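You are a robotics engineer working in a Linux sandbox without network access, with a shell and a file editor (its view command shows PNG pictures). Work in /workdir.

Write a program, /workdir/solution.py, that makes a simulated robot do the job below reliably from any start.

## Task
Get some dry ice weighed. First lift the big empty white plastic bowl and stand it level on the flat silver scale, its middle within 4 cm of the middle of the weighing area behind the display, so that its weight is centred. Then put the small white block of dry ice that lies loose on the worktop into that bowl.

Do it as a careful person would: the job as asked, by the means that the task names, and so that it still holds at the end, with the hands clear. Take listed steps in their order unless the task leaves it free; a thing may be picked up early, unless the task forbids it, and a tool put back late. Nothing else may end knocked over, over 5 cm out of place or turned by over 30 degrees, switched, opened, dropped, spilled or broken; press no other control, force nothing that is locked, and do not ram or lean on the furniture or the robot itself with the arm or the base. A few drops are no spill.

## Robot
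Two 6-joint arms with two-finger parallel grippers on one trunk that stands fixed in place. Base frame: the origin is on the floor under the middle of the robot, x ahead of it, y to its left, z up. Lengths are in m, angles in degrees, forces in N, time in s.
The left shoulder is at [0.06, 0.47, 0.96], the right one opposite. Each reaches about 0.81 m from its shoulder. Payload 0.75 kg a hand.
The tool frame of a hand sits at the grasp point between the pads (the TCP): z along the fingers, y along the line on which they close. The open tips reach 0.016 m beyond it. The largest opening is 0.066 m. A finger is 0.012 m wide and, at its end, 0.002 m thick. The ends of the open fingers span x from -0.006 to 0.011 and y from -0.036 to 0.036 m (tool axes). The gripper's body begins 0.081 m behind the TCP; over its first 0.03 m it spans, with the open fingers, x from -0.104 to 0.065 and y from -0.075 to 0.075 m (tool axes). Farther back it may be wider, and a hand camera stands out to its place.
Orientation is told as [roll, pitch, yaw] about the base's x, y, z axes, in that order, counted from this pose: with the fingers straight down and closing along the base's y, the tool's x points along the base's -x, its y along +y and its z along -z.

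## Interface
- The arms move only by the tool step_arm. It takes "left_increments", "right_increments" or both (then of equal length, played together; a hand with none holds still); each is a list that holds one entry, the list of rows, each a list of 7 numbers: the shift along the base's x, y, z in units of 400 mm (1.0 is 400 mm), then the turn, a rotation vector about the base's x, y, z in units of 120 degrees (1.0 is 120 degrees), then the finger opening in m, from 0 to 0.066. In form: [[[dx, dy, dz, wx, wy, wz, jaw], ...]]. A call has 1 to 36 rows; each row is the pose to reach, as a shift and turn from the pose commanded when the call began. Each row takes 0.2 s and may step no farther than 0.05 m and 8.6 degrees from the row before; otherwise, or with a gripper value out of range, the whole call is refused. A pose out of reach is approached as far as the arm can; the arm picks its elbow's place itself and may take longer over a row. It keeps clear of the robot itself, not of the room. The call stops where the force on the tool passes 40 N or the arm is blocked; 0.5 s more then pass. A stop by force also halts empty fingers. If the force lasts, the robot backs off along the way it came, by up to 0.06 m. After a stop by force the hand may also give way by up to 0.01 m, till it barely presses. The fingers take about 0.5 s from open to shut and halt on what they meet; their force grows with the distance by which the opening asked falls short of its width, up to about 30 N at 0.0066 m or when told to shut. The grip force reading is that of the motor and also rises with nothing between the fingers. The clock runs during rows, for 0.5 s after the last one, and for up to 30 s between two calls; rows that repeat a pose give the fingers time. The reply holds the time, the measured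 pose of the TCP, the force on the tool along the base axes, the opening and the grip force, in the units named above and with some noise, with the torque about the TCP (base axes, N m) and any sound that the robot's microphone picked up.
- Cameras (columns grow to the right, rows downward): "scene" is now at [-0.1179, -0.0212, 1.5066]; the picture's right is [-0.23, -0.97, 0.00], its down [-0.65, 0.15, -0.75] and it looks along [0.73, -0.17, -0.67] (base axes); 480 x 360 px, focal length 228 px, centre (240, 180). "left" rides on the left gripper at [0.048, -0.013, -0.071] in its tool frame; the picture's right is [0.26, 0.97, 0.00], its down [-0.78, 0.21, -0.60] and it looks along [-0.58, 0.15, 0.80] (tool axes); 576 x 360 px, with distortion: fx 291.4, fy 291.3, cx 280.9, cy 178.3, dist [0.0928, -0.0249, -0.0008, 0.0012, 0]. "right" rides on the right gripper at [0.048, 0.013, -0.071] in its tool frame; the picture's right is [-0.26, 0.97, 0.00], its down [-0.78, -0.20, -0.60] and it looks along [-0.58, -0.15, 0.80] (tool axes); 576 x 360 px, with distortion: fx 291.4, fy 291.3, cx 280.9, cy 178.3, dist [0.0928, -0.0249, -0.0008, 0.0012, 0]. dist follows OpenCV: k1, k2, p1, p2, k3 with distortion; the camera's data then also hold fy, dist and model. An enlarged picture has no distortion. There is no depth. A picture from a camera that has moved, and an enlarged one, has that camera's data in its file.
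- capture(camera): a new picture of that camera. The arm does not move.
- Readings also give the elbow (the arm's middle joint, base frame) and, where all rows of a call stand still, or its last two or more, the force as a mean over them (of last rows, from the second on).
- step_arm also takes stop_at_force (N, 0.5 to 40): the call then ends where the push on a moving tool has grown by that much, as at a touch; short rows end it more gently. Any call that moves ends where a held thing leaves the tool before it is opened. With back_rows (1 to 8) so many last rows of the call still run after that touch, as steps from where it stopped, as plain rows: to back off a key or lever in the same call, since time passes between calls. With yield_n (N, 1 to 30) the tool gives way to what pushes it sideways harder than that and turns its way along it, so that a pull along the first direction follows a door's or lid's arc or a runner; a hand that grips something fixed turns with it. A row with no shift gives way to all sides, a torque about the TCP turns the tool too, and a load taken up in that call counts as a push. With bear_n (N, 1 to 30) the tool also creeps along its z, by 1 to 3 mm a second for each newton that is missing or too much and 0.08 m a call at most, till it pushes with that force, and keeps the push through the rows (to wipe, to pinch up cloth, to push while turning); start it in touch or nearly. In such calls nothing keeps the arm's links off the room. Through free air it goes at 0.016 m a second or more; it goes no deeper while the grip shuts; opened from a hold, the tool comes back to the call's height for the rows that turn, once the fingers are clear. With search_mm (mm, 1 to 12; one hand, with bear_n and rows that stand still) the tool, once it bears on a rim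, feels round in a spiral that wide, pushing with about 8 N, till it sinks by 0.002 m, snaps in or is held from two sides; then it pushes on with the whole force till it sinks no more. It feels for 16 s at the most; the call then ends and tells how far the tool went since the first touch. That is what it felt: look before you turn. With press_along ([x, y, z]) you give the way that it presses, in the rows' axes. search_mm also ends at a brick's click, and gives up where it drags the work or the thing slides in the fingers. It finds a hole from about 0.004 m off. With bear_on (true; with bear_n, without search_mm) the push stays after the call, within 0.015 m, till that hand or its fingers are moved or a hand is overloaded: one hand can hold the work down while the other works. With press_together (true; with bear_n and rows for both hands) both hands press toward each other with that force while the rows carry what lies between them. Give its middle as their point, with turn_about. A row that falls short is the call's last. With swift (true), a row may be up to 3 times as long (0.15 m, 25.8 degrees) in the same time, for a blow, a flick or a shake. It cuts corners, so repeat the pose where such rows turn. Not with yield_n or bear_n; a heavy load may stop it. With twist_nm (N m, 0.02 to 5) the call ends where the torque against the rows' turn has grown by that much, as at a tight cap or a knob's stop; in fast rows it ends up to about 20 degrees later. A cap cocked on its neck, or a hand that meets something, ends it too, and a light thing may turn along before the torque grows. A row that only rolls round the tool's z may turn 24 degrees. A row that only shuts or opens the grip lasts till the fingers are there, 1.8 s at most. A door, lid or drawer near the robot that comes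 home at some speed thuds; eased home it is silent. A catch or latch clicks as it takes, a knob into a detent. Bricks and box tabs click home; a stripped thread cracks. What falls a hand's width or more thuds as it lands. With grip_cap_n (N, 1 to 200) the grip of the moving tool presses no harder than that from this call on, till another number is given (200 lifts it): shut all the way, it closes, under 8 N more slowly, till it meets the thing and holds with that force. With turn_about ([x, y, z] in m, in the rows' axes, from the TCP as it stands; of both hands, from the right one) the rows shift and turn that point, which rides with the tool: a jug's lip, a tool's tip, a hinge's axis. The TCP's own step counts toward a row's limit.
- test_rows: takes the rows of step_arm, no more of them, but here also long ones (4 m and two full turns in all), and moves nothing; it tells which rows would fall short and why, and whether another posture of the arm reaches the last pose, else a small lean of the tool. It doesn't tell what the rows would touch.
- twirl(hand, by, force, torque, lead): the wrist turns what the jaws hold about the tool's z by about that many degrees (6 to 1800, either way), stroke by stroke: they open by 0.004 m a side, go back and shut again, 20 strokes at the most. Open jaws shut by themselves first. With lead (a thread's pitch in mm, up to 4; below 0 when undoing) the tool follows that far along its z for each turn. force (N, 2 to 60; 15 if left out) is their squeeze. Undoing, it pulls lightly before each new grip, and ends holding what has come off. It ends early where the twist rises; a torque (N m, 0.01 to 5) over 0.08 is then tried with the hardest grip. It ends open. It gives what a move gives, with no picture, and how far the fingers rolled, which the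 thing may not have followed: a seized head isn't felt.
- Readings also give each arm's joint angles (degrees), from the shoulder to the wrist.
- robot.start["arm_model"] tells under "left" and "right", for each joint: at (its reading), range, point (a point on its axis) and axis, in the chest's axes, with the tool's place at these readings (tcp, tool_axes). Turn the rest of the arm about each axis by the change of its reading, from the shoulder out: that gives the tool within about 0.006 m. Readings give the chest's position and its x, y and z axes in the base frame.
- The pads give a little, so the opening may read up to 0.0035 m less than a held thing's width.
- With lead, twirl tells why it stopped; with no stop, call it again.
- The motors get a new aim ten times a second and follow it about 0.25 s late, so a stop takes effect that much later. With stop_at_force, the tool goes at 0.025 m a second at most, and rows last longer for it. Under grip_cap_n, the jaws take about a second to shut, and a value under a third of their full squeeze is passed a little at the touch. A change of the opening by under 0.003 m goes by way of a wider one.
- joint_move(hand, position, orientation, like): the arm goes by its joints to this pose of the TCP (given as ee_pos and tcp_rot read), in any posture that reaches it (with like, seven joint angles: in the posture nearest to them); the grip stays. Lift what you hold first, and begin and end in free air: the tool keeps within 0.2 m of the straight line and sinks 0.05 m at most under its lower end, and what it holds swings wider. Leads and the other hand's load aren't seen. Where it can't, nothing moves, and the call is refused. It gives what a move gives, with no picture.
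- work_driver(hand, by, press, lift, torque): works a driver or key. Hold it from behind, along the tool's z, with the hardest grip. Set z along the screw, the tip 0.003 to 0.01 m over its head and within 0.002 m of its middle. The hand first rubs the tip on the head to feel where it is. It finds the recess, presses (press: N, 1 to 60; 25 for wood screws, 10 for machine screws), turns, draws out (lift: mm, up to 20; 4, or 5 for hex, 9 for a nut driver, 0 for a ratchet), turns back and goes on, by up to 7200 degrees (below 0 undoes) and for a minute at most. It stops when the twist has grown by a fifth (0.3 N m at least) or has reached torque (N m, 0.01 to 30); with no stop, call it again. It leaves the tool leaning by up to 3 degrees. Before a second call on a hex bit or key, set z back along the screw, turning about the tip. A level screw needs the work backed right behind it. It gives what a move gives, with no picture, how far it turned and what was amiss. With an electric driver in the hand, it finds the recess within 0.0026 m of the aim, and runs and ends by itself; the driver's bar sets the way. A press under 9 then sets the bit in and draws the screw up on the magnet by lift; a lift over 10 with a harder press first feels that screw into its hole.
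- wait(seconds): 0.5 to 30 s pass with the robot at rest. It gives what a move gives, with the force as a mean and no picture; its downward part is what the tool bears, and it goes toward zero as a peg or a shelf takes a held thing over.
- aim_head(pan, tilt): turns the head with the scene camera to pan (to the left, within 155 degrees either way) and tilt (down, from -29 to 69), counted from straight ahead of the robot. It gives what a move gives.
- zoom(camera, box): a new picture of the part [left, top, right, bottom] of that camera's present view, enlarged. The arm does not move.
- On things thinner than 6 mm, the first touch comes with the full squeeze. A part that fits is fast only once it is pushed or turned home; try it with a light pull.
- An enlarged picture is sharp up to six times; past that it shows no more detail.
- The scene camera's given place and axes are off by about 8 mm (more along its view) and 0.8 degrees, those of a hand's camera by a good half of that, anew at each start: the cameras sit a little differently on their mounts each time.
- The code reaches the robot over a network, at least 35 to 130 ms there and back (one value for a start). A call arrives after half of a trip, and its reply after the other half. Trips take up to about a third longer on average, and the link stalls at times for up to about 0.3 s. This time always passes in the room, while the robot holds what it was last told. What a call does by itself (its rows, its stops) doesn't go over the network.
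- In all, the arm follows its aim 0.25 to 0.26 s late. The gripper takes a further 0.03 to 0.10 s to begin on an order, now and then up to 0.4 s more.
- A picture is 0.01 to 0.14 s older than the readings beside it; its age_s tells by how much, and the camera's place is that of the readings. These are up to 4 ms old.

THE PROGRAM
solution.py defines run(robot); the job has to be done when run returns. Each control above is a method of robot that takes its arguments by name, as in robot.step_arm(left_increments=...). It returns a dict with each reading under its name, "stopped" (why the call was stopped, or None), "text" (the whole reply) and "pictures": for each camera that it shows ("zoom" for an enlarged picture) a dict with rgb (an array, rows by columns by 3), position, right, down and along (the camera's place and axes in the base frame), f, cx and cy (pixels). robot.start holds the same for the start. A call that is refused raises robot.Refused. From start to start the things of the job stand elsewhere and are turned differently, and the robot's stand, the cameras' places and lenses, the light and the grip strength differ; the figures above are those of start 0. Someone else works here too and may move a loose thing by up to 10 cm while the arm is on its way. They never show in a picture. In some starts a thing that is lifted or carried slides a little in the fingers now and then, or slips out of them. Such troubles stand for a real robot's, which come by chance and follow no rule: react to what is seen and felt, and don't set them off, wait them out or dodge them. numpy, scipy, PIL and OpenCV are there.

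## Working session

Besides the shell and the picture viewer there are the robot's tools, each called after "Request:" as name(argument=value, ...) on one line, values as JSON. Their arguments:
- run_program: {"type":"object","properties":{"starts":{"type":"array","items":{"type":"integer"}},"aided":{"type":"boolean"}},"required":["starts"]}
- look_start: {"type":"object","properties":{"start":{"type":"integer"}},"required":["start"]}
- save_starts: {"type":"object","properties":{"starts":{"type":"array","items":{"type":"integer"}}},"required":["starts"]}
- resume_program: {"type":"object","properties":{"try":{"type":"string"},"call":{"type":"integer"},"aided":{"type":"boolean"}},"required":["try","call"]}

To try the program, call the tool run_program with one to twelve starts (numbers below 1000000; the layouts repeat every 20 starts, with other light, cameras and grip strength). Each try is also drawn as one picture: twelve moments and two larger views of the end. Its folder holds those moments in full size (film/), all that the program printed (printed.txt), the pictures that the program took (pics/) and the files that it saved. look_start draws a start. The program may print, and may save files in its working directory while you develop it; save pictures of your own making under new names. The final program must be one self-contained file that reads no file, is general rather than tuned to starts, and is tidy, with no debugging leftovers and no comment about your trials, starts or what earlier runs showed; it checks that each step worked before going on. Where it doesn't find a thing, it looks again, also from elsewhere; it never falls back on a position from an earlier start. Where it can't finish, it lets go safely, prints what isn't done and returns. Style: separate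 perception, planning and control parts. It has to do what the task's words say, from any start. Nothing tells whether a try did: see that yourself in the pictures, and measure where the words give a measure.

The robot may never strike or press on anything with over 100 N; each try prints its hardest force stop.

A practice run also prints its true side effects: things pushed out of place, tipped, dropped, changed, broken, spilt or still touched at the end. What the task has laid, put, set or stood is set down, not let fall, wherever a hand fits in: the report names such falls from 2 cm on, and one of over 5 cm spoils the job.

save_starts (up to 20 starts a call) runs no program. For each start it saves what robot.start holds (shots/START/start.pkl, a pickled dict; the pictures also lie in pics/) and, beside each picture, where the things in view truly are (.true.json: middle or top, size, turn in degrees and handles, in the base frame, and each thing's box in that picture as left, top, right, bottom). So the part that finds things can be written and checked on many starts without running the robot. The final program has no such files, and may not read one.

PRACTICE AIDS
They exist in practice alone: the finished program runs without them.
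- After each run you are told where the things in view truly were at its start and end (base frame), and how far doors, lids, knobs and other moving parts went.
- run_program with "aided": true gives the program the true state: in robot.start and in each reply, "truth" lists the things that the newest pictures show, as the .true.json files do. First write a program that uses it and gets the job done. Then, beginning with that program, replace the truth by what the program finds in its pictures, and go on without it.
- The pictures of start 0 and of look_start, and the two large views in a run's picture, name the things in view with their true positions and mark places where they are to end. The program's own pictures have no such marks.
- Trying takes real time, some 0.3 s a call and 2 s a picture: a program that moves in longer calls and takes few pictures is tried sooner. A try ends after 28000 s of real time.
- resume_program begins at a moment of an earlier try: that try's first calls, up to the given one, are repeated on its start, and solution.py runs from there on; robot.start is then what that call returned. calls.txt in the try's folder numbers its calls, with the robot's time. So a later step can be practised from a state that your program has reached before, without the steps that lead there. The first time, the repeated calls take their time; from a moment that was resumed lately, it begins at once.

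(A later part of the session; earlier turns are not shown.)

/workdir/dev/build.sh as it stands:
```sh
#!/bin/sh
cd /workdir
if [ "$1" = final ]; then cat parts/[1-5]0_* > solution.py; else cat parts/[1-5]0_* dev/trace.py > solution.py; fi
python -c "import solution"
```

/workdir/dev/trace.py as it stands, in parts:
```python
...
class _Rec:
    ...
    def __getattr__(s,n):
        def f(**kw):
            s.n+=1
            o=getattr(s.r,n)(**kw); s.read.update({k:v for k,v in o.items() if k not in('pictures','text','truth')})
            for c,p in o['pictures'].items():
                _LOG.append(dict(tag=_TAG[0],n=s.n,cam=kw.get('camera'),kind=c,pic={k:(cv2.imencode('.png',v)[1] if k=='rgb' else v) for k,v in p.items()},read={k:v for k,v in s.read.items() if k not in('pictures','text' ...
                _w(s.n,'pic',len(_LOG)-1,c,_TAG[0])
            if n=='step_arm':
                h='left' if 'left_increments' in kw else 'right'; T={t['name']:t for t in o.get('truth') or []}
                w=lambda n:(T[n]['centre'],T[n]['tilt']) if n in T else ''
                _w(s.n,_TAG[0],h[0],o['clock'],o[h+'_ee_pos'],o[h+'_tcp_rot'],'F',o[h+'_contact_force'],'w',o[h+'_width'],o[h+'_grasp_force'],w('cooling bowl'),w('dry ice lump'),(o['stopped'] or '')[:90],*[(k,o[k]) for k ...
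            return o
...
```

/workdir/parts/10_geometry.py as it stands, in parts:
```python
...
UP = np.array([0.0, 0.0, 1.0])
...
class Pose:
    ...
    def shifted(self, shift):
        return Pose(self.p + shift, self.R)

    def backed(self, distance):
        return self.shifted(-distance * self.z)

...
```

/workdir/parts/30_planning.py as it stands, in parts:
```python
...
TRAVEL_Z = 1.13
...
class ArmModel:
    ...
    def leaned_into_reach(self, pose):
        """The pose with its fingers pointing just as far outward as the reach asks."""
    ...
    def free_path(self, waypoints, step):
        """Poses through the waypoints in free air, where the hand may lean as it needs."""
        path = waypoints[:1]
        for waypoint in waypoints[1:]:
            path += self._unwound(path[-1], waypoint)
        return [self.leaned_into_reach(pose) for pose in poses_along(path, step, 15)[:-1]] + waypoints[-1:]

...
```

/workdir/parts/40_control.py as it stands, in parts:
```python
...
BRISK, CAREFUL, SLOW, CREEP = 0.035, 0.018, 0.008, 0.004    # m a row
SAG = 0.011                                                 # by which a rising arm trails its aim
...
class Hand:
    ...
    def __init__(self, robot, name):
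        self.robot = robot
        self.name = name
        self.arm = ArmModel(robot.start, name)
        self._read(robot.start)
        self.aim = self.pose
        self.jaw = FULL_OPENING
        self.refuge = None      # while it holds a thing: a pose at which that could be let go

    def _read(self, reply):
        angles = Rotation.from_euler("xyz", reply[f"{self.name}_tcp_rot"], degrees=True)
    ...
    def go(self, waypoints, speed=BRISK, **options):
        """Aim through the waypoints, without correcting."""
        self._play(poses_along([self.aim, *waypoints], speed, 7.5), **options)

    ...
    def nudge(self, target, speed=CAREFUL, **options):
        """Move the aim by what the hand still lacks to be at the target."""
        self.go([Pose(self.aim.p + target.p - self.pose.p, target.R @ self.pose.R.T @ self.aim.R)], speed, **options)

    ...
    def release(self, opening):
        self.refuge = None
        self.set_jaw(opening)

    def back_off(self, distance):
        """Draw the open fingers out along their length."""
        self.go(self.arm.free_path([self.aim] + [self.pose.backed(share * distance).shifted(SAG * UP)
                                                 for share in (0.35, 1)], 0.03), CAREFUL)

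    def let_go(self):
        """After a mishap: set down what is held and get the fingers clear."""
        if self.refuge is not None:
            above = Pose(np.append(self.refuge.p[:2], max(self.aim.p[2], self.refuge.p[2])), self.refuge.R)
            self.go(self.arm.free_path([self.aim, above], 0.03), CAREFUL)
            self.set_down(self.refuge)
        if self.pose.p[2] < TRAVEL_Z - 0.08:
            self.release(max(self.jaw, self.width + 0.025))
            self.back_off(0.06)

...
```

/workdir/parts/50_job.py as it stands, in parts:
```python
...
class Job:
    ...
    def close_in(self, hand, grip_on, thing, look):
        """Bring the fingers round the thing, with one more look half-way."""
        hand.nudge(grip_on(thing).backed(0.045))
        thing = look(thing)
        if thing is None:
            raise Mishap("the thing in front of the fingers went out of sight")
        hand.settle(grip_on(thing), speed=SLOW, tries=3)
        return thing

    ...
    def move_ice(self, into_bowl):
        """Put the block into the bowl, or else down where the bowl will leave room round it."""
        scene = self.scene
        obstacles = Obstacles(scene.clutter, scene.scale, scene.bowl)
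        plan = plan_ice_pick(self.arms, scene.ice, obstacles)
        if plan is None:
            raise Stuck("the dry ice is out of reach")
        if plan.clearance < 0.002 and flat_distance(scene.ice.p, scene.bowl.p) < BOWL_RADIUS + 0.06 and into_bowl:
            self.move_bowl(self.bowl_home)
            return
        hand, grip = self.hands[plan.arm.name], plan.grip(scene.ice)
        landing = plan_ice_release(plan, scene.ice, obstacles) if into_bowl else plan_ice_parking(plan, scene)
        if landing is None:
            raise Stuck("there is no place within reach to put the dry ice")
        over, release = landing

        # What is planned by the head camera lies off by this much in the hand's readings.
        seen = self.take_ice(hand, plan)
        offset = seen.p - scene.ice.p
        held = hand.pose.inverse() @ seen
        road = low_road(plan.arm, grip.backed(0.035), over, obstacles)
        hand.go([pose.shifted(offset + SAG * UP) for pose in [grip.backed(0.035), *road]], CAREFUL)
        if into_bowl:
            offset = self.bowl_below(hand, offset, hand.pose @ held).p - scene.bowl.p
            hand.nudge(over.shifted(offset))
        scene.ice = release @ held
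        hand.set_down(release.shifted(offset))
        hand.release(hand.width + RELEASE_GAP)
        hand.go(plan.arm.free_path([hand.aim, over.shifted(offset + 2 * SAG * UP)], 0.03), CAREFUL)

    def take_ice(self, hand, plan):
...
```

```bash
cd /workdir; python - <<'E'
import re
def sub(f,a,b):
    s=open(f).read(); assert s.count(a)==1,(f,a,s.count(a)); open(f,'w').write(s.replace(a,b))
sub('parts/40_control.py','''        self.refuge = None      # while it holds a thing: a pose at which that could be let go
''','''        self.refuge = None      # while it holds a thing: a pose at which that could be let go
        self.engaged = False    # whether its fingers may be round something
''')
sub('parts/40_control.py','''        self.go(self.arm.free_path([self.aim] + [self.pose.backed(share * distance).shifted(SAG * UP)
                                                 for share in (0.35, 1)], 0.03), CAREFUL)
''','''        self.withdraw([self.pose.backed(share * distance).shifted(SAG * UP) for share in (0.35, 1)])

    def withdraw(self, waypoints):
        self.engaged = False
        self.go([self.arm.leaned_into_reach(pose) for pose in self.arm.free_path([self.aim, *waypoints], 0.03)], CAREFUL)
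''')
sub('parts/40_control.py','''        if self.pose.p[2] < TRAVEL_Z - 0.08:
            self.release(''','''        if self.engaged:
            self.release(''')
sub('parts/50_job.py','''        hand.nudge(grip_on(thing).backed(0.045))
''','''        hand.engaged = True
        hand.nudge(grip_on(thing).backed(0.045))
''')
sub('parts/50_job.py','''        hand.go(plan.arm.free_path([hand.aim, over.shifted(offset + 2 * SAG * UP)], 0.03), CAREFUL)
''','''        hand.withdraw([over.shifted(offset + 2 * SAG * UP)])
''')
sub('dev/trace.py',"if not k.startswith(('left_','right_'))","if not k.startswith(('left_','right_')) and 'joints allow' not in k")
E
dev/build.sh; ls runs | tail -5
```

```text
006_start5
006_start8
007_start3
008_start20
008_start28
```

View /workdir/start0/pics/000_scene.png

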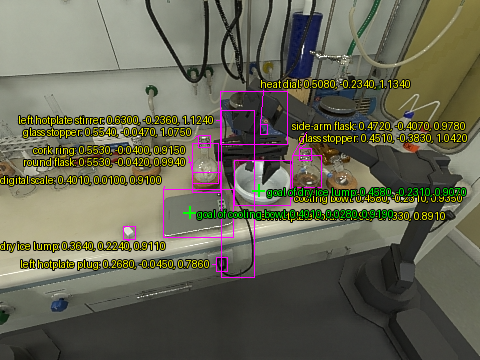

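Request:
run_program(starts=[21,22,23,24,25,26,27,29,30,31])

```text
start 21: the program ran to its end; ended at 523 s after 316 calls; force stops 0; side effects: none; picture: runs/009_start21/film.png
truly, at the start (base frame, m): cooling bowl middle [0.458, -0.231, 0.935], turned -90.0 degrees; digital scale pan top [0.401, 0.028, 0.919], turned 0.0 degrees; dry ice lump middle [0.544, 0.219, 0.911], turned -113.0 degrees; heat dial middle [0.508, -0.234, 1.134], turned to 0.0 degrees (shut 0.0, open 270.0); stir dial middle [0.516, -0.301, 1.134], turned to 0.0 degrees (shut 0.0, open 270.0); glass stopper middle [0.451, -0.383, 1.042], turned -102.0 degrees; digital scale middle [0.401, 0.01, 0.91], turned 0.0 degrees; joint clip middle [0.447, -0.383, 1.039], turned -102.0 degrees; hotplate power switch middle [0.578, -0.155, 1.101], turned to -11.0 degrees (shut -11.0, open 11.0); glass stopper middle [0.554, -0.048, 1.075], turned 110.0 degrees; joint clip middle [0.558, -0.046, 1.071], turned 110.0 degrees; digital scale tare button middle [0.456, -0.076, 0.919], slid to -0.0 (shut 0.0, open 0.002); left hotplate cord middle [0.469, -0.133, 0.891]; left hotplate stirrer middle [0.63, -0.236, 1.124], turned -83.0 degrees; side-arm flask middle [0.472, -0.407, 0.978], turned -102.0 degrees; round flask middle [0.553, -0.042, 0.994], turned 110.0 degrees
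truly, at the end (base frame, m): cooling bowl middle [0.397, 0.033, 0.955], turned -88.0 degrees; digital scale pan top [0.401, 0.028, 0.919], turned 0.0 degrees; dry ice lump middle [0.578, 0.217, 0.911], turned -125.0 degrees; glass stopper middle [0.451, -0.383, 1.042], turned -102.0 degrees; joint clip middle [0.447, -0.383, 1.039], turned -102.0 degrees; glass stopper middle [0.437, -0.507, 1.004], turned -156.0 degrees; side-arm flask middle [0.472, -0.407, 0.978], turned -102.0 degrees; side-arm flask middle [0.448, -0.523, 0.947], turned -156.0 degrees; stir dial middle [0.516, -0.301, 1.134], turned to 0.0 degrees (shut 0.0, open 270.0); cork ring middle [0.443, -0.411, 0.915], turned -90.0 degrees; cork ring middle [0.419, -0.544, 0.915], turned -90.0 degrees; flask stopcock middle [0.466, -0.501, 0.937], turned to 0.0 degrees (shut 0.0, open 90.0); heat dial middle [0.508, -0.234, 1.134], turned to 0.0 degrees (shut 0.0, open 270.0); heat dial middle [0.52, -0.595, 1.08], turned to 0.0 degrees (shut 0.0, open 270.0); flask stopcock middle [0.509, -0.425, 0.948], turned to 0.0 degrees (shut 0.0, open 90.0); stir dial middle [0.518, -0.663, 1.08], turned to 0.0 degrees (shut 0.0, open 270.0)
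truly, parts that move: heat dial turns from 0 (shut) to 270 (open) degrees: 0 at the start, 0 to 0 on the way, 0 at the end; stir dial turns from 0 (shut) to 270 (open) degrees: 0 at the start, 0 to 0 on the way, 0 at the end; hotplate power switch turns from -11 (shut) to 11 (open) degrees: -11 at the start, -11 to -11 on the way, -11 at the end; digital scale tare button slides from 0 (shut) to 2 (open) mm: -0 at the start, -0 to -0 on the way, -0 at the end; flask stopcock turns from 0 (shut) to 90 (open) degrees: 0 at the start, 0 to 0 on the way, 0 at the end; heat dial turns from 0 (shut) to 270 (open) degrees: 0 at the start, 0 to 0 on the way, 0 at the end; heat dial turns from 0 (shut) to 270 (open) degrees: 0 at the start, 0 to 0 on the way, 0 at the end; nitrogen valve turns from 0 (shut) to 180 (open) degrees: 0 at the start, 0 to 0 on the way, 0 at the end
Looking again, since the left arm stopped: out of reach.
Looking again, since the left arm stopped: out of reach.
Looking again, since the left arm stopped: out of reach.
Looking again, since the left arm stopped: out of reach.
Looking again, since the left arm stopped: out of reach.
Looking again, since the left arm stopped: out of reach.
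Looking again, since the left arm stopped: out of reach.
Looking again, since the left arm stopped: out of reach.
Looking again, since the left arm stopped: out of reach.
Looking again, since the left arm stopped: out of reach.
Looking again, since the left arm stopped: out of reach.
Looking again, since the left arm stopped: out of reach.
Looking again, since the left arm stopped: out of reach.
Not done, since too many steps went wrong: putting the dry ice into the bowl.

start 22: the program ran to its end; ended at 87 s after 62 calls; force stops 0; side effects: none; picture: runs/009_start22/film.png
truly, at the start (base frame, m): cooling bowl middle [0.408, -0.181, 0.935], turned -90.0 degrees; digital scale pan top [0.351, 0.078, 0.919], turned 0.0 degrees; dry ice lump middle [0.389, 0.285, 0.911], turned -111.0 degrees; heat dial middle [0.458, -0.184, 1.134], turned to 0.0 degrees (shut 0.0, open 270.0); stir dial middle [0.466, -0.251, 1.134], turned to 0.0 degrees (shut 0.0, open 270.0); hotplate power switch middle [0.528, -0.105, 1.101], turned to -11.0 degrees (shut -11.0, open 11.0); glass stopper middle [0.504, 0.002, 1.075], turned 110.0 degrees; joint clip middle [0.508, 0.004, 1.071], turned 110.0 degrees; digital scale middle [0.351, 0.06, 0.91], turned 0.0 degrees; digital scale tare button middle [0.406, -0.026, 0.919], slid to -0.0 (shut 0.0, open 0.002); glass stopper middle [0.401, -0.333, 1.042], turned -102.0 degrees; left hotplate cord middle [0.419, -0.083, 0.891]; round flask middle [0.503, 0.008, 0.994], turned 110.0 degrees; left hotplate stirrer middle [0.58, -0.186, 1.124], turned -83.0 degrees; pink jack knob middle [0.556, -0.188, 0.991], turned to -0.9 degrees (shut 0.0, open 360.0); jack crossbar middle [0.567, -0.186, 0.991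], slid to -0.0 (shut -0.2, open 0.2)
truly, at the end (base frame, m): cooling bowl middle [0.345, 0.079, 0.955], turned -89.0 degrees; digital scale pan top [0.351, 0.078, 0.919], turned 0.0 degrees; dry ice lump middle [0.345, 0.082, 0.934], turned 44.0 degrees; glass stopper middle [0.387, -0.457, 1.004], turned -156.0 degrees; glass stopper middle [0.401, -0.333, 1.042], turned -102.0 degrees; joint clip middle [0.397, -0.333, 1.039], turned -102.0 degrees; side-arm flask middle [0.398, -0.473, 0.947], turned -156.0 degrees; heat dial middle [0.47, -0.545, 1.08], turned to 0.0 degrees (shut 0.0, open 270.0); side-arm flask middle [0.422, -0.357, 0.978], turned -102.0 degrees; cork ring middle [0.369, -0.494, 0.915], turned -90.0 degrees; flask stopcock middle [0.416, -0.451, 0.937], turned to 0.0 degrees (shut 0.0, open 90.0); stir dial middle [0.466, -0.251, 1.134], turned to 0.0 degrees (shut 0.0, open 270.0); stir dial middle [0.468, -0.613, 1.08], turned to 0.0 degrees (shut 0.0, open 270.0); cork ring middle [0.393, -0.361, 0.915], turned -90.0 degrees; flask stopcock middle [0.459, -0.375, 0.948], turned to 0.0 degrees (shut 0.0, open 90.0); heat dial middle [0.458, -0.184, 1.134], turned to 0.0 degrees (shut 0.0, open 270.0)
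truly, parts that move: heat dial turns from 0 (shut) to 270 (open) degrees: 0 at the start, 0 to 0 on the way, 0 at the end; stir dial turns from 0 (shut) to 270 (open) degrees: 0 at the start, 0 to 0 on the way, 0 at the end; hotplate power switch turns from -11 (shut) to 11 (open) degrees: -11 at the start, -11 to -11 on the way, -11 at the end; digital scale tare button slides from 0 (shut) to 2 (open) mm: -0 at the start, -0 to -0 on the way, -0 at the end; pink jack knob turns from 0 (shut) to 360 (open) degrees: -0.9 at the start, -0.9 to -0.9 on the way, -0.9 at the end; jack crossbar slides from -200 (shut) to 200 (open) mm: -0 at the start, -0 to -0 on the way, -0 at the end; heat dial turns from 0 (shut) to 270 (open) degrees: 0 at the start, 0 to 0 on the way, 0 at the end; flask stopcock turns from 0 (shut) to 90 (open) degrees: 0 at the start, 0 to 0 on the way, 0 at the end
Done: the bowl stands centred on the scale, with the dry ice in it.

start 23: the program ran to its end; ended at 79 s after 63 calls; force stops 0; side effects: none; picture: runs/009_start23/film.png
truly, at the start (base frame, m): cooling bowl middle [0.408, -0.181, 0.935], turned -90.0 degrees; digital scale pan top [0.351, 0.078, 0.919], turned 0.0 degrees; dry ice lump middle [0.503, 0.296, 0.911], turned -29.0 degrees; heat dial middle [0.458, -0.184, 1.134], turned to 0.0 degrees (shut 0.0, open 270.0); stir dial middle [0.466, -0.251, 1.134], turned to 0.0 degrees (shut 0.0, open 270.0); digital scale middle [0.351, 0.06, 0.91], turned 0.0 degrees; hotplate power switch middle [0.528, -0.104, 1.101], turned to -11.0 degrees (shut -11.0, open 11.0); glass stopper middle [0.504, 0.003, 1.075], turned 110.0 degrees; joint clip middle [0.508, 0.004, 1.071], turned 110.0 degrees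; digital scale tare button middle [0.406, -0.026, 0.919], slid to -0.0 (shut 0.0, open 0.002); glass stopper middle [0.401, -0.333, 1.042], turned -102.0 degrees; left hotplate cord middle [0.419, -0.083, 0.891]; round flask middle [0.503, 0.008, 0.994], turned 110.0 degrees; left hotplate stirrer middle [0.58, -0.186, 1.124], turned -83.0 degrees; pink jack knob middle [0.556, -0.187, 0.991], turned to -0.9 degrees (shut 0.0, open 360.0); jack crossbar middle [0.567, -0.186, 0.991], slid to -0.0 (shut -0.2, open 0.2)
truly, at the end (base frame, m): cooling bowl middle [0.337, 0.08, 0.955], turned -88.0 degrees; digital scale pan top [0.351, 0.078, 0.919], turned 0.0 degrees; dry ice lump middle [0.332, 0.062, 0.934], turned -70.0 degrees; glass stopper middle [0.387, -0.457, 1.004], turned -156.0 degrees; glass stopper middle [0.401, -0.333, 1.042], turned -102.0 degrees; joint clip middle [0.397, -0.333, 1.039], turned -102.0 degrees; side-arm flask middle [0.398, -0.473, 0.947], turned -156.0 degrees; heat dial middle [0.47, -0.545, 1.08], turned to 0.0 degrees (shut 0.0, open 270.0); side-arm flask middle [0.422, -0.357, 0.978], turned -102.0 degrees; cork ring middle [0.369, -0.494, 0.915], turned -90.0 degrees; stir dial middle [0.466, -0.251, 1.134], turned to 0.0 degrees (shut 0.0, open 270.0); flask stopcock middle [0.416, -0.451, 0.937], turned to 0.0 degrees (shut 0.0, open 90.0); stir dial middle [0.468, -0.613, 1.08], turned to 0.0 degrees (shut 0.0, open 270.0); cork ring middle [0.393, -0.36, 0.915], turned -90.0 degrees; flask stopcock middle [0.46, -0.375, 0.948], turned to 0.0 degrees (shut 0.0, open 90.0); heat dial middle [0.458, -0.184, 1.134], turned to 0.0 degrees (shut 0.0, open 270.0)
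truly, parts that move: heat dial turns from 0 (shut) to 270 (open) degrees: 0 at the start, 0 to 0 on the way, 0 at the end; stir dial turns from 0 (shut) to 270 (open) degrees: 0 at the start, 0 to 0 on the way, 0 at the end; hotplate power switch turns from -11 (shut) to 11 (open) degrees: -11 at the start, -11 to -11 on the way, -11 at the end; digital scale tare button slides from 0 (shut) to 2 (open) mm: -0 at the start, -0 to -0 on the way, -0 at the end; pink jack knob turns from 0 (shut) to 360 (open) degrees: -0.9 at the start, -0.9 to -0.9 on the way, -0.9 at the end; jack crossbar slides from -200 (shut) to 200 (open) mm: -0 at the start, -0 to -0 on the way, -0 at the end; heat dial turns from 0 (shut) to 270 (open) degrees: 0 at the start, 0 to 0 on the way, 0 at the end; flask stopcock turns from 0 (shut) to 90 (open) degrees: 0 at the start, 0 to 0 on the way, 0 at the end
Done: the bowl stands centred on the scale, with the dry ice in it.

start 24: the program ran to its end; ended at 79 s after 65 calls; force stops 0; side effects: none; picture: runs/009_start24/film.png
truly, at the start (base frame, m): cooling bowl middle [0.458, -0.281, 0.935], turned -90.0 degrees; digital scale pan top [0.401, -0.022, 0.919], turned 0.0 degrees; dry ice lump middle [0.432, 0.177, 0.911], turned 50.0 degrees; glass stopper middle [0.451, -0.433, 1.042], turned -102.0 degrees; glass stopper middle [0.554, -0.098, 1.075], turned 110.0 degrees; joint clip middle [0.447, -0.433, 1.039], turned -102.0 degrees; joint clip middle [0.558, -0.096, 1.071], turned 110.0 degrees; digital scale tare button middle [0.456, -0.126, 0.919], slid to -0.0 (shut 0.0, open 0.002); digital scale middle [0.401, -0.04, 0.91], turned 0.0 degrees; left hotplate cord middle [0.469, -0.183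, 0.891]; round flask middle [0.553, -0.092, 0.994], turned 110.0 degrees; left hotplate stirrer middle [0.63, -0.286, 1.124], turned -83.0 degrees; side-arm flask middle [0.472, -0.457, 0.978], turned -102.0 degrees; pink jack knob middle [0.606, -0.288, 0.991], turned to -0.9 degrees (shut 0.0, open 360.0); jack crossbar middle [0.617, -0.286, 0.991], slid to -0.0 (shut -0.2, open 0.2); cork ring middle [0.553, -0.09, 0.915], turned -90.0 degrees
truly, at the end (base frame, m): cooling bowl middle [0.394, -0.017, 0.955], turned -91.0 degrees; digital scale pan top [0.401, -0.022, 0.919], turned 0.0 degrees; dry ice lump middle [0.382, -0.014, 0.934], turned 86.0 degrees; glass stopper middle [0.451, -0.433, 1.042], turned -102.0 degrees; joint clip middle [0.447, -0.433, 1.039], turned -102.0 degrees; glass stopper middle [0.437, -0.557, 1.004], turned -156.0 degrees; stir dial middle [0.516, -0.351, 1.134], turned to 0.0 degrees (shut 0.0, open 270.0); side-arm flask middle [0.472, -0.457, 0.978], turned -102.0 degrees; heat dial middle [0.508, -0.284, 1.134], turned to 0.0 degrees (shut 0.0, open 270.0); side-arm flask middle [0.448, -0.573, 0.947], turned -156.0 degrees; cork ring middle [0.443, -0.461, 0.915], turned -90.0 degrees; flask stopcock middle [0.466, -0.551, 0.937], turned to 0.0 degrees (shut 0.0, open 90.0); cork ring middle [0.419, -0.594, 0.915], turned -90.0 degrees; flask stopcock middle [0.509, -0.475, 0.948], turned to 0.0 degrees (shut 0.0, open 90.0); heat dial middle [0.52, -0.645, 1.08], turned to 0.0 degrees (shut 0.0, open 270.0); hotplate power switch middle [0.601, -0.577, 1.047], turned to -11.0 degrees (shut -11.0, open 11.0)
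truly, parts that move: digital scale tare button slides from 0 (shut) to 2 (open) mm: -0 at the start, -0 to -0 on the way, -0 at the end; pink jack knob turns from 0 (shut) to 360 (open) degrees: -0.9 at the start, -0.9 to -0.9 on the way, -0.9 at the end; jack crossbar slides from -200 (shut) to 200 (open) mm: -0 at the start, -0 to -0 on the way, -0 at the end; stir dial turns from 0 (shut) to 270 (open) degrees: 0 at the start, 0 to 0 on the way, 0 at the end; nitrogen valve turns from 0 (shut) to 180 (open) degrees: 0 at the start, 0 to 0 on the way, 0 at the end; water valve turns from 0 (shut) to 180 (open) degrees: 0 at the start, 0 to 0 on the way, 0 at the end; gold jack knob turns from 0 (shut) to 360 (open) degrees: -0.9 at the start, -0.9 to -0.9 on the way, -0.9 at the end; heat dial turns from 0 (shut) to 270 (open) degrees: 0 at the start, 0 to 0 on the way, 0 at the end
Done: the bowl stands centred on the scale, with the dry ice in it.

start 25: the program ran to its end; ended at 85 s after 66 calls; force stops 0; side effects: none; picture: runs/009_start25/film.png
truly, at the start (base frame, m): cooling bowl middle [0.508, -0.231, 0.935], turned -90.0 degrees; digital scale pan top [0.451, 0.028, 0.919], turned 0.0 degrees; dry ice lump middle [0.585, 0.273, 0.911], turned 76.0 degrees; digital scale middle [0.451, 0.01, 0.91], turned 0.0 degrees; glass stopper middle [0.487, -0.507, 1.004], turned -156.0 degrees; stir dial middle [0.568, -0.663, 1.08], turned to 0.0 degrees (shut 0.0, open 270.0); side-arm flask middle [0.498, -0.523, 0.947], turned -156.0 degrees; heat dial middle [0.57, -0.595, 1.08], turned to 0.0 degrees (shut 0.0, open 270.0); cork ring middle [0.469, -0.544, 0.915], turned -90.0 degrees; red wash bottle cap middle [0.562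, -0.87, 1.046], turned -132.0 degrees; glass stopper middle [0.604, -0.047, 1.075], turned 110.0 degrees; joint clip middle [0.608, -0.046, 1.071], turned 110.0 degrees; flask stopcock middle [0.516, -0.501, 0.937], turned to 0.0 degrees (shut 0.0, open 90.0); coil spring middle [0.513, -0.841, 0.914], turned -177.0 degrees; left hotplate plug middle [0.318, -0.045, 0.786], turned -90.0 degrees; joint clip middle [0.497, -0.383, 1.039], turned -102.0 degrees
truly, at the end (base frame, m): cooling bowl middle [0.443, 0.004, 0.955], turned -91.0 degrees; digital scale pan top [0.451, 0.028, 0.919], turned 0.0 degrees; dry ice lump middle [0.423, 0.019, 0.935], turned 38.0 degrees; glass stopper middle [0.501, -0.383, 1.042], turned -102.0 degrees; joint clip middle [0.497, -0.383, 1.039], turned -102.0 degrees; glass stopper middle [0.487, -0.507, 1.004], turned -156.0 degrees; side-arm flask middle [0.522, -0.407, 0.978], turned -102.0 degrees; side-arm flask middle [0.498, -0.523, 0.947], turned -156.0 degrees; stir dial middle [0.566, -0.301, 1.134], turned to 0.0 degrees (shut 0.0, open 270.0); cork ring middle [0.469, -0.544, 0.915], turned -90.0 degrees; cork ring middle [0.493, -0.41, 0.915], turned -90.0 degrees; flask stopcock middle [0.516, -0.501, 0.937], turned to 0.0 degrees (shut 0.0, open 90.0); heat dial middle [0.558, -0.234, 1.134], turned to 0.0 degrees (shut 0.0, open 270.0); heat dial middle [0.57, -0.595, 1.08], turned to 0.0 degrees (shut 0.0, open 270.0); flask stopcock middle [0.56, -0.425, 0.948], turned to 0.0 degrees (shut 0.0, open 90.0); stir dial middle [0.568, -0.663, 1.08], turned to 0.0 degrees (shut 0.0, open 270.0)
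truly, parts that move: stir dial turns from 0 (shut) to 270 (open) degrees: 0 at the start, 0 to 0 on the way, 0 at the end; heat dial turns from 0 (shut) to 270 (open) degrees: 0 at the start, 0 to 0 on the way, 0 at the end; flask stopcock turns from 0 (shut) to 90 (open) degrees: 0 at the start, 0 to 0 on the way, 0 at the end; gold jack knob turns from 0 (shut) to 360 (open) degrees: -0.9 at the start, -0.9 to -0.9 on the way, -0.9 at the end; stir dial turns from 0 (shut) to 270 (open) degrees: 0 at the start, 0 to 0 on the way, 0 at the end; heat dial turns from 0 (shut) to 270 (open) degrees: 0 at the start, 0 to 0 on the way, 0 at the end; heat dial turns from 0 (shut) to 270 (open) degrees: 0 at the start, 0 to 0 on the way, 0 at the end; stir dial turns from 0 (shut) to 270 (open) degrees: 0 at the start, 0 to 0 on the way, 0 at the end
Looking again, since the bowl isn't seen in the hand.
Done: the bowl stands centred on the scale, with the dry ice in it.

start 26: the program ran to its end; ended at 274 s after 156 calls; force stops 0; side effects: none; picture: runs/009_start26/film.png
truly, at the start (base frame, m): cooling bowl middle [0.508, -0.281, 0.935], turned -90.0 degrees; digital scale pan top [0.451, -0.022, 0.919], turned 0.0 degrees; dry ice lump middle [0.499, 0.215, 0.911], turned 16.0 degrees; heat dial middle [0.558, -0.284, 1.134], turned to 0.0 degrees (shut 0.0, open 270.0); digital scale tare button middle [0.506, -0.126, 0.919], slid to -0.0 (shut 0.0, open 0.002); digital scale middle [0.451, -0.04, 0.91], turned 0.0 degrees; glass stopper middle [0.501, -0.433, 1.042], turned -102.0 degrees; glass stopper middle [0.604, -0.098, 1.075], turned 110.0 degrees; joint clip middle [0.608, -0.096, 1.071], turned 110.0 degrees; left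 hotplate cord middle [0.519, -0.183, 0.891]; round flask middle [0.603, -0.092, 0.994], turned 110.0 degrees; left hotplate plug middle [0.318, -0.095, 0.786], turned -90.0 degrees; side-arm flask middle [0.522, -0.457, 0.978], turned -102.0 degrees; left hotplate stirrer middle [0.68, -0.286, 1.124], turned -83.0 degrees; nitrogen valve middle [0.307, 0.41, 0.752], turned to 0.0 degrees (shut 0.0, open 180.0); cork ring middle [0.603, -0.09, 0.915], turned -90.0 degrees
truly, at the end (base frame, m): cooling bowl middle [0.439, -0.017, 0.955], turned -87.0 degrees; digital scale pan top [0.451, -0.022, 0.919], turned 0.0 degrees; dry ice lump middle [0.499, 0.215, 0.911], turned 16.0 degrees; glass stopper middle [0.501, -0.433, 1.042], turned -102.0 degrees; joint clip middle [0.497, -0.433, 1.039], turned -102.0 degrees; glass stopper middle [0.487, -0.557, 1.004], turned -156.0 degrees; side-arm flask middle [0.522, -0.457, 0.978], turned -102.0 degrees; stir dial middle [0.566, -0.351, 1.134], turned to 0.0 degrees (shut 0.0, open 270.0); heat dial middle [0.558, -0.284, 1.134], turned to 0.0 degrees (shut 0.0, open 270.0); side-arm flask middle [0.498, -0.573, 0.947], turned -156.0 degrees; cork ring middle [0.493, -0.461, 0.915], turned -90.0 degrees; cork ring middle [0.469, -0.594, 0.915], turned -90.0 degrees; flask stopcock middle [0.516, -0.551, 0.937], turned to 0.0 degrees (shut 0.0, open 90.0); flask stopcock middle [0.559, -0.475, 0.948], turned to 0.0 degrees (shut 0.0, open 90.0); heat dial middle [0.57, -0.645, 1.08], turned to 0.0 degrees (shut 0.0, open 270.0); nitrogen valve middle [0.307, 0.41, 0.752], turned to 0.0 degrees (shut 0.0, open 180.0)
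truly, parts that move: heat dial turns from 0 (shut) to 270 (open) degrees: 0 at the start, 0 to 0 on the way, 0 at the end; digital scale tare button slides from 0 (shut) to 2 (open) mm: -0 at the start, -0 to -0 on the way, -0 at the end; nitrogen valve turns from 0 (shut) to 180 (open) degrees: 0 at the start, 0 to 0 on the way, 0 at the end; flask stopcock turns from 0 (shut) to 90 (open) degrees: 0 at the start, 0 to 0 on the way, 0 at the end; water valve turns from 0 (shut) to 180 (open) degrees: 0 at the start, 0 to 0 on the way, 0 at the end; stir dial turns from 0 (shut) to 270 (open) degrees: 0 at the start, 0 to 0 on the way, 0 at the end; heat dial turns from 0 (shut) to 270 (open) degrees: 0 at the start, 0 to 0 on the way, 0 at the end; heat dial turns from 0 (shut) to 270 (open) degrees: 0 at the start, 0 to 0 on the way, 0 at the end
Looking again, since the dry ice isn't where it was.
Looking again, since the dry ice isn't where it was.
Looking again, since the dry ice isn't where it was.
Looking again, since the dry ice isn't where it was.
Looking again, since the dry ice isn't where it was.
Looking again, since the dry ice isn't where it was.
Looking again, since the dry ice isn't where it was.
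Looking again, since the dry ice isn't where it was.
Looking again, since the dry ice isn't where it was.
Looking again, since the dry ice isn't where it was.
Looking again, since the dry ice isn't where it was.
Looking again, since the dry ice isn't where it was.
Looking again, since the dry ice isn't where it was.
Not done, since too many steps went wrong: putting the dry ice into the bowl.

start 27: the program ran to its end; ended at 115 s after 91 calls; force stops 0; side effects: none; picture: runs/009_start27/film.png
truly, at the start (base frame, m): cooling bowl middle [0.508, -0.281, 0.935], turned -90.0 degrees; digital scale pan top [0.451, -0.022, 0.919], turned 0.0 degrees; dry ice lump middle [0.491, 0.205, 0.911], turned 78.0 degrees; heat dial middle [0.558, -0.284, 1.134], turned to 0.0 degrees (shut 0.0, open 270.0); digital scale middle [0.451, -0.04, 0.91], turned 0.0 degrees; glass stopper middle [0.501, -0.433, 1.042], turned -102.0 degrees; joint clip middle [0.497, -0.433, 1.039], turned -102.0 degrees; digital scale tare button middle [0.506, -0.126, 0.919], slid to -0.0 (shut 0.0, open 0.002); glass stopper middle [0.604, -0.097, 1.075], turned 110.0 degrees; left hotplate cord middle [0.519, -0.183, 0.891]; joint clip middle [0.608, -0.096, 1.071], turned 110.0 degrees; side-arm flask middle [0.522, -0.457, 0.978], turned -102.0 degrees; left hotplate plug middle [0.318, -0.095, 0.786], turned -90.0 degrees; round flask middle [0.603, -0.092, 0.994], turned 110.0 degrees; cork ring middle [0.493, -0.46, 0.915], turned -90.0 degrees; left hotplate stirrer middle [0.68, -0.286, 1.124], turned -83.0 degrees
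truly, at the end (base frame, m): cooling bowl middle [0.441, -0.016, 0.955], turned -83.0 degrees; digital scale pan top [0.451, -0.022, 0.919], turned 0.0 degrees; dry ice lump middle [0.436, -0.011, 0.934], turned 115.0 degrees; glass stopper middle [0.501, -0.433, 1.042], turned -102.0 degrees; joint clip middle [0.497, -0.433, 1.039], turned -102.0 degrees; glass stopper middle [0.487, -0.557, 1.004], turned -156.0 degrees; side-arm flask middle [0.522, -0.457, 0.978], turned -102.0 degrees; stir dial middle [0.566, -0.351, 1.134], turned to 0.0 degrees (shut 0.0, open 270.0); heat dial middle [0.558, -0.284, 1.134], turned to 0.0 degrees (shut 0.0, open 270.0); side-arm flask middle [0.498, -0.573, 0.947], turned -156.0 degrees; cork ring middle [0.493, -0.46, 0.915], turned -90.0 degrees; cork ring middle [0.469, -0.594, 0.915], turned -90.0 degrees; flask stopcock middle [0.516, -0.551, 0.937], turned to 0.0 degrees (shut 0.0, open 90.0); flask stopcock middle [0.56, -0.475, 0.948], turned to 0.0 degrees (shut 0.0, open 90.0); heat dial middle [0.57, -0.645, 1.08], turned to 0.0 degrees (shut 0.0, open 270.0); nitrogen valve middle [0.307, 0.41, 0.752], turned to 0.0 degrees (shut 0.0, open 180.0)
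truly, parts that move: heat dial turns from 0 (shut) to 270 (open) degrees: 0 at the start, 0 to 0 on the way, 0 at the end; digital scale tare button slides from 0 (shut) to 2 (open) mm: -0 at the start, -0 to -0 on the way, -0 at the end; nitrogen valve turns from 0 (shut) to 180 (open) degrees: 0 at the start, 0 to 0 on the way, 0 at the end; stir dial turns from 0 (shut) to 270 (open) degrees: 0 at the start, 0 to 0 on the way, 0 at the end; heat dial turns from 0 (shut) to 270 (open) degrees: 0 at the start, 0 to 0 on the way, 0 at the end; flask stopcock turns from 0 (shut) to 90 (open) degrees: 0 at the start, 0 to 0 on the way, 0 at the end; heat dial turns from 0 (shut) to 270 (open) degrees: 0 at the start, 0 to 0 on the way, 0 at the end; pink jack knob turns from 0 (shut) to 360 (open) degrees: -0.9 at the start, -0.9 to -0.9 on the way, -0.9 at the end
Looking again, since the bowl isn't seen in the hand.
Done: the bowl stands centred on the scale, with the dry ice in it.

start 29: the program ran to its end; ended at 85 s after 69 calls; force stops 0; side effects: none; picture: runs/009_start29/film.png
truly, at the start (base frame, m): cooling bowl middle [0.458, -0.231, 0.935], turned -90.0 degrees; digital scale pan top [0.401, 0.028, 0.919], turned 0.0 degrees; dry ice lump middle [0.475, 0.251, 0.911], turned 165.0 degrees; heat dial middle [0.508, -0.234, 1.134], turned to 0.0 degrees (shut 0.0, open 270.0); digital scale middle [0.401, 0.01, 0.91], turned 0.0 degrees; digital scale tare button middle [0.456, -0.076, 0.919], slid to -0.0 (shut 0.0, open 0.002); glass stopper middle [0.554, -0.048, 1.075], turned 110.0 degrees; stir dial middle [0.516, -0.301, 1.134], turned to 0.0 degrees (shut 0.0, open 270.0); joint clip middle [0.558, -0.046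, 1.071], turned 110.0 degrees; left hotplate cord middle [0.469, -0.133, 0.891]; glass stopper middle [0.451, -0.383, 1.042], turned -102.0 degrees; joint clip middle [0.447, -0.383, 1.039], turned -102.0 degrees; round flask middle [0.553, -0.042, 0.994], turned 110.0 degrees; left hotplate plug middle [0.268, -0.045, 0.786], turned -90.0 degrees; cork ring middle [0.553, -0.04, 0.915], turned -90.0 degrees; left hotplate stirrer middle [0.63, -0.236, 1.124], turned -83.0 degrees
truly, at the end (base frame, m): cooling bowl middle [0.403, 0.04, 0.955], turned -92.0 degrees; digital scale pan top [0.401, 0.028, 0.919], turned 0.0 degrees; dry ice lump middle [0.405, 0.039, 0.934], turned 127.0 degrees; glass stopper middle [0.451, -0.383, 1.042], turned -102.0 degrees; joint clip middle [0.447, -0.383, 1.039], turned -102.0 degrees; glass stopper middle [0.437, -0.507, 1.004], turned -156.0 degrees; side-arm flask middle [0.472, -0.407, 0.978], turned -102.0 degrees; side-arm flask middle [0.448, -0.523, 0.947], turned -156.0 degrees; stir dial middle [0.516, -0.301, 1.134], turned to 0.0 degrees (shut 0.0, open 270.0); cork ring middle [0.443, -0.411, 0.915], turned -90.0 degrees; cork ring middle [0.419, -0.544, 0.915], turned -90.0 degrees; heat dial middle [0.508, -0.234, 1.134], turned to 0.0 degrees (shut 0.0, open 270.0); flask stopcock middle [0.466, -0.501, 0.937], turned to 0.0 degrees (shut 0.0, open 90.0); heat dial middle [0.52, -0.595, 1.08], turned to 0.0 degrees (shut 0.0, open 270.0); flask stopcock middle [0.509, -0.425, 0.948], turned to 0.0 degrees (shut 0.0, open 90.0); stir dial middle [0.518, -0.663, 1.08], turned to 0.0 degrees (shut 0.0, open 270.0)
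truly, parts that move: heat dial turns from 0 (shut) to 270 (open) degrees: 0 at the start, 0 to 0 on the way, 0 at the end; digital scale tare button slides from 0 (shut) to 2 (open) mm: -0 at the start, -0 to -0 on the way, -0 at the end; stir dial turns from 0 (shut) to 270 (open) degrees: 0 at the start, 0 to 0 on the way, 0 at the end; stir dial turns from 0 (shut) to 270 (open) degrees: 0 at the start, 0 to 0 on the way, 0 at the end; heat dial turns from 0 (shut) to 270 (open) degrees: 0 at the start, 0 to 0 on the way, 0 at the end; heat dial turns from 0 (shut) to 270 (open) degrees: 0 at the start, 0 to 0 on the way, 0 at the end; stir dial turns from 0 (shut) to 270 (open) degrees: 0 at the start, 0 to 0 on the way, 0 at the end; nitrogen valve turns from 0 (shut) to 180 (open) degrees: 0 at the start, 0 to 0 on the way, 0 at the end
Done: the bowl stands centred on the scale, with the dry ice in it.

start 30: the program ran to its end; ended at 235 s after 151 calls; force stops 7, the hardest at 40 N; side effects: dry ice is still touched; picture: runs/009_start30/film.png
truly, at the start (base frame, m): cooling bowl middle [0.508, -0.231, 0.935], turned -90.0 degrees; digital scale pan top [0.451, 0.028, 0.919], turned 0.0 degrees; dry ice lump middle [0.587, 0.101, 0.911], turned 99.0 degrees; digital scale middle [0.451, 0.01, 0.91], turned 0.0 degrees; glass stopper middle [0.501, -0.383, 1.042], turned -102.0 degrees; joint clip middle [0.497, -0.383, 1.039], turned -102.0 degrees; glass stopper middle [0.604, -0.047, 1.075], turned 110.0 degrees; joint clip middle [0.608, -0.046, 1.071], turned 110.0 degrees; digital scale tare button middle [0.506, -0.076, 0.919], slid to -0.0 (shut 0.0, open 0.002); side-arm flask middle [0.522, -0.407, 0.978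], turned -102.0 degrees; round flask middle [0.603, -0.042, 0.994], turned 110.0 degrees; left hotplate plug middle [0.318, -0.045, 0.786], turned -90.0 degrees; left hotplate cord middle [0.519, -0.133, 0.891]; cork ring middle [0.493, -0.41, 0.915], turned -90.0 degrees; glass stopper middle [0.487, -0.507, 1.004], turned -156.0 degrees; left hotplate stirrer middle [0.68, -0.236, 1.124], turned -83.0 degrees
truly, at the end (base frame, m): cooling bowl middle [0.45, 0.034, 0.955], turned -86.0 degrees; digital scale pan top [0.451, 0.028, 0.919], turned 0.0 degrees; dry ice lump middle [0.554, 0.225, 0.981], turned 95.0 degrees; clean round flask middle [0.72, 0.19, 0.974], turned -90.0 degrees; cork ring middle [0.72, 0.19, 0.915], turned -90.0 degrees; beaker of water middle [0.71, 0.4, 0.947], turned -90.0 degrees; digital scale middle [0.451, 0.01, 0.91], turned 0.0 degrees; round flask middle [0.603, -0.042, 0.994], turned 110.0 degrees; cork ring middle [0.603, -0.04, 0.915], turned -90.0 degrees; glass stopper middle [0.604, -0.048, 1.075], turned 110.0 degrees; glass stopper middle [0.501, -0.383, 1.042], turned -102.0 degrees; joint clip middle [0.497, -0.383, 1.039], turned -102.0 degrees; lab beaker middle [0.71, 0.51, 0.947], turned -50.0 degrees; glass stopper middle [0.487, -0.507, 1.004], turned -156.0 degrees; side-arm flask middle [0.522, -0.407, 0.978], turned -102.0 degrees; side-arm flask middle [0.498, -0.523, 0.947], turned -156.0 degrees
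truly, parts that move: digital scale tare button slides from 0 (shut) to 2 (open) mm: -0 at the start, -0 to -0 on the way, -0 at the end; pink jack knob turns from 0 (shut) to 360 (open) degrees: -0.9 at the start, -0.9 to -0.9 on the way, -0.9 at the end; heat dial turns from 0 (shut) to 270 (open) degrees: 0 at the start, 0 to 0 on the way, 0 at the end; stir dial turns from 0 (shut) to 270 (open) degrees: 0 at the start, 0 to 0 on the way, 0 at the end; nitrogen valve turns from 0 (shut) to 180 (open) degrees: 0 at the start, 0 to 0 on the way, 0 at the end; stir dial turns from 0 (shut) to 270 (open) degrees: 0 at the start, 0 to 0 on the way, 0 at the end; flask stopcock turns from 0 (shut) to 90 (open) degrees: 0 at the start, 0 to 0 on the way, 0 at the end; heat dial turns from 0 (shut) to 270 (open) degrees: 0 at the start, 0 to 0 on the way, 0 at the end
Looking again, since the dry ice isn't where it was.
Looking again, since the dry ice isn't where it was.
Looking again, since the left arm stopped: stopped in row 22 (left hand): the force on the tool passed its limit at 40 N (the readings are from after the stop); the commanded pose is now the measured one.
Looking again, since the left arm stopped: out of reach.
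Looking again, since the left arm stopped: out of reach.
Looking again, since the left arm stopped: stopped in row 1 (left hand): the force on the tool passed its limit at 40 N (the readings are from after the stop); the commanded pose is now the measured one.
Looking again, since the left arm stopped: stopped in row 28 (left hand): the force on the tool passed its limit at 40 N (the readings are from after the stop); the commanded pose is now the measured one.
Looking again, since the left arm stopped: stopped in row 25 (left hand): the force on the tool passed its limit at 40 N (the readings are from after the stop); the commanded pose is now the measured one.
Looking again, since the left arm stopped: out of reach.
Looking again, since the left arm stopped: stopped in row 2 (left hand): the force on the tool passed its limit at 40 N (the readings are from after the stop); the commanded pose is now the measured one.
Looking again, since the left arm stopped: stopped in row 26 (left hand): the force on the tool passed its limit at 40 N (the readings are from after the stop); the commanded pose is now the measured one.
Looking again, since the left arm stopped: out of reach.
Not done, since too many steps went wrong: putting the dry ice into the bowl.

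start 31: the program ran to its end; ended at 108 s after 84 calls; force stops 0; side effects: none; picture: runs/009_start31/film.png
truly, at the start (base frame, m): cooling bowl middle [0.408, -0.081, 0.935], turned -90.0 degrees; digital scale pan top [0.351, 0.178, 0.919], turned 0.0 degrees; dry ice lump middle [0.493, 0.289, 0.911], turned -14.0 degrees; heat dial middle [0.47, -0.445, 1.08], turned to 0.0 degrees (shut 0.0, open 270.0); stir dial middle [0.468, -0.513, 1.08], turned to 0.0 degrees (shut 0.0, open 270.0); glass stopper middle [0.387, -0.357, 1.004], turned -156.0 degrees; glass stopper middle [0.504, 0.103, 1.075], turned 110.0 degrees; joint clip middle [0.508, 0.104, 1.071], turned 110.0 degrees; side-arm flask middle [0.398, -0.373, 0.947], turned -156.0 degrees; digital scale middle [0.351, 0.16, 0.91], turned 0.0 degrees; cork ring middle [0.369, -0.394, 0.915], turned -90.0 degrees; gold jack knob middle [0.495, -0.455, 0.964], turned to -0.9 degrees (shut 0.0, open 360.0); flask stopcock middle [0.416, -0.351, 0.937], turned to 0.0 degrees (shut 0.0, open 90.0); digital scale tare button middle [0.406, 0.074, 0.919], slid to -0.0 (shut 0.0, open 0.002); round flask middle [0.503, 0.108, 0.994], turned 110.0 degrees; glass stopper middle [0.401, -0.233, 1.042], turned -102.0 degrees
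truly, at the end (base frame, m): cooling bowl middle [0.34, 0.175, 0.955], turned -89.0 degrees; digital scale pan top [0.351, 0.178, 0.919], turned 0.0 degrees; dry ice lump middle [0.349, 0.179, 0.934], turned -56.0 degrees; glass stopper middle [0.387, -0.357, 1.004], turned -156.0 degrees; heat dial middle [0.47, -0.445, 1.08], turned to 0.0 degrees (shut 0.0, open 270.0); stir dial middle [0.468, -0.513, 1.08], turned to 0.0 degrees (shut 0.0, open 270.0); side-arm flask middle [0.398, -0.373, 0.947], turned -156.0 degrees; cork ring middle [0.369, -0.394, 0.915], turned -90.0 degrees; glass stopper middle [0.401, -0.233, 1.042], turned -102.0 degrees; flask stopcock middle [0.416, -0.351, 0.937], turned to 0.0 degrees (shut 0.0, open 90.0); side-arm flask middle [0.422, -0.257, 0.978], turned -102.0 degrees; gold jack knob middle [0.495, -0.455, 0.964], turned to -0.9 degrees (shut 0.0, open 360.0); cork ring middle [0.393, -0.26, 0.915], turned -90.0 degrees; jack crossbar middle [0.507, -0.456, 0.964], slid to -0.0 (shut -0.2, open 0.2); stir dial middle [0.466, -0.151, 1.134], turned to 0.0 degrees (shut 0.0, open 270.0); red wash bottle cap middle [0.462, -0.72, 1.046], turned -132.0 degrees
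truly, parts that move: heat dial turns from 0 (shut) to 270 (open) degrees: 0 at the start, 0 to 0 on the way, 0 at the end; stir dial turns from 0 (shut) to 270 (open) degrees: 0 at the start, 0 to 0 on the way, 0 at the end; gold jack knob turns from 0 (shut) to 360 (open) degrees: -0.9 at the start, -0.9 to -0.9 on the way, -0.9 at the end; flask stopcock turns from 0 (shut) to 90 (open) degrees: 0 at the start, 0 to 0 on the way, 0 at the end; digital scale tare button slides from 0 (shut) to 2 (open) mm: -0 at the start, -0 to -0 on the way, -0 at the end; jack crossbar slides from -200 (shut) to 200 (open) mm: -0 at the start, -0 to -0 on the way, -0 at the end; gold jack platform slides from -52 (shut) to 108 (open) mm: -0 at the start, -0 to -0 on the way, -0 at the end; stir dial turns from 0 (shut) to 270 (open) degrees: 0 at the start, 0 to 0 on the way, 0 at the end
Done: the bowl stands centred on the scale, with the dry ice in it.
```

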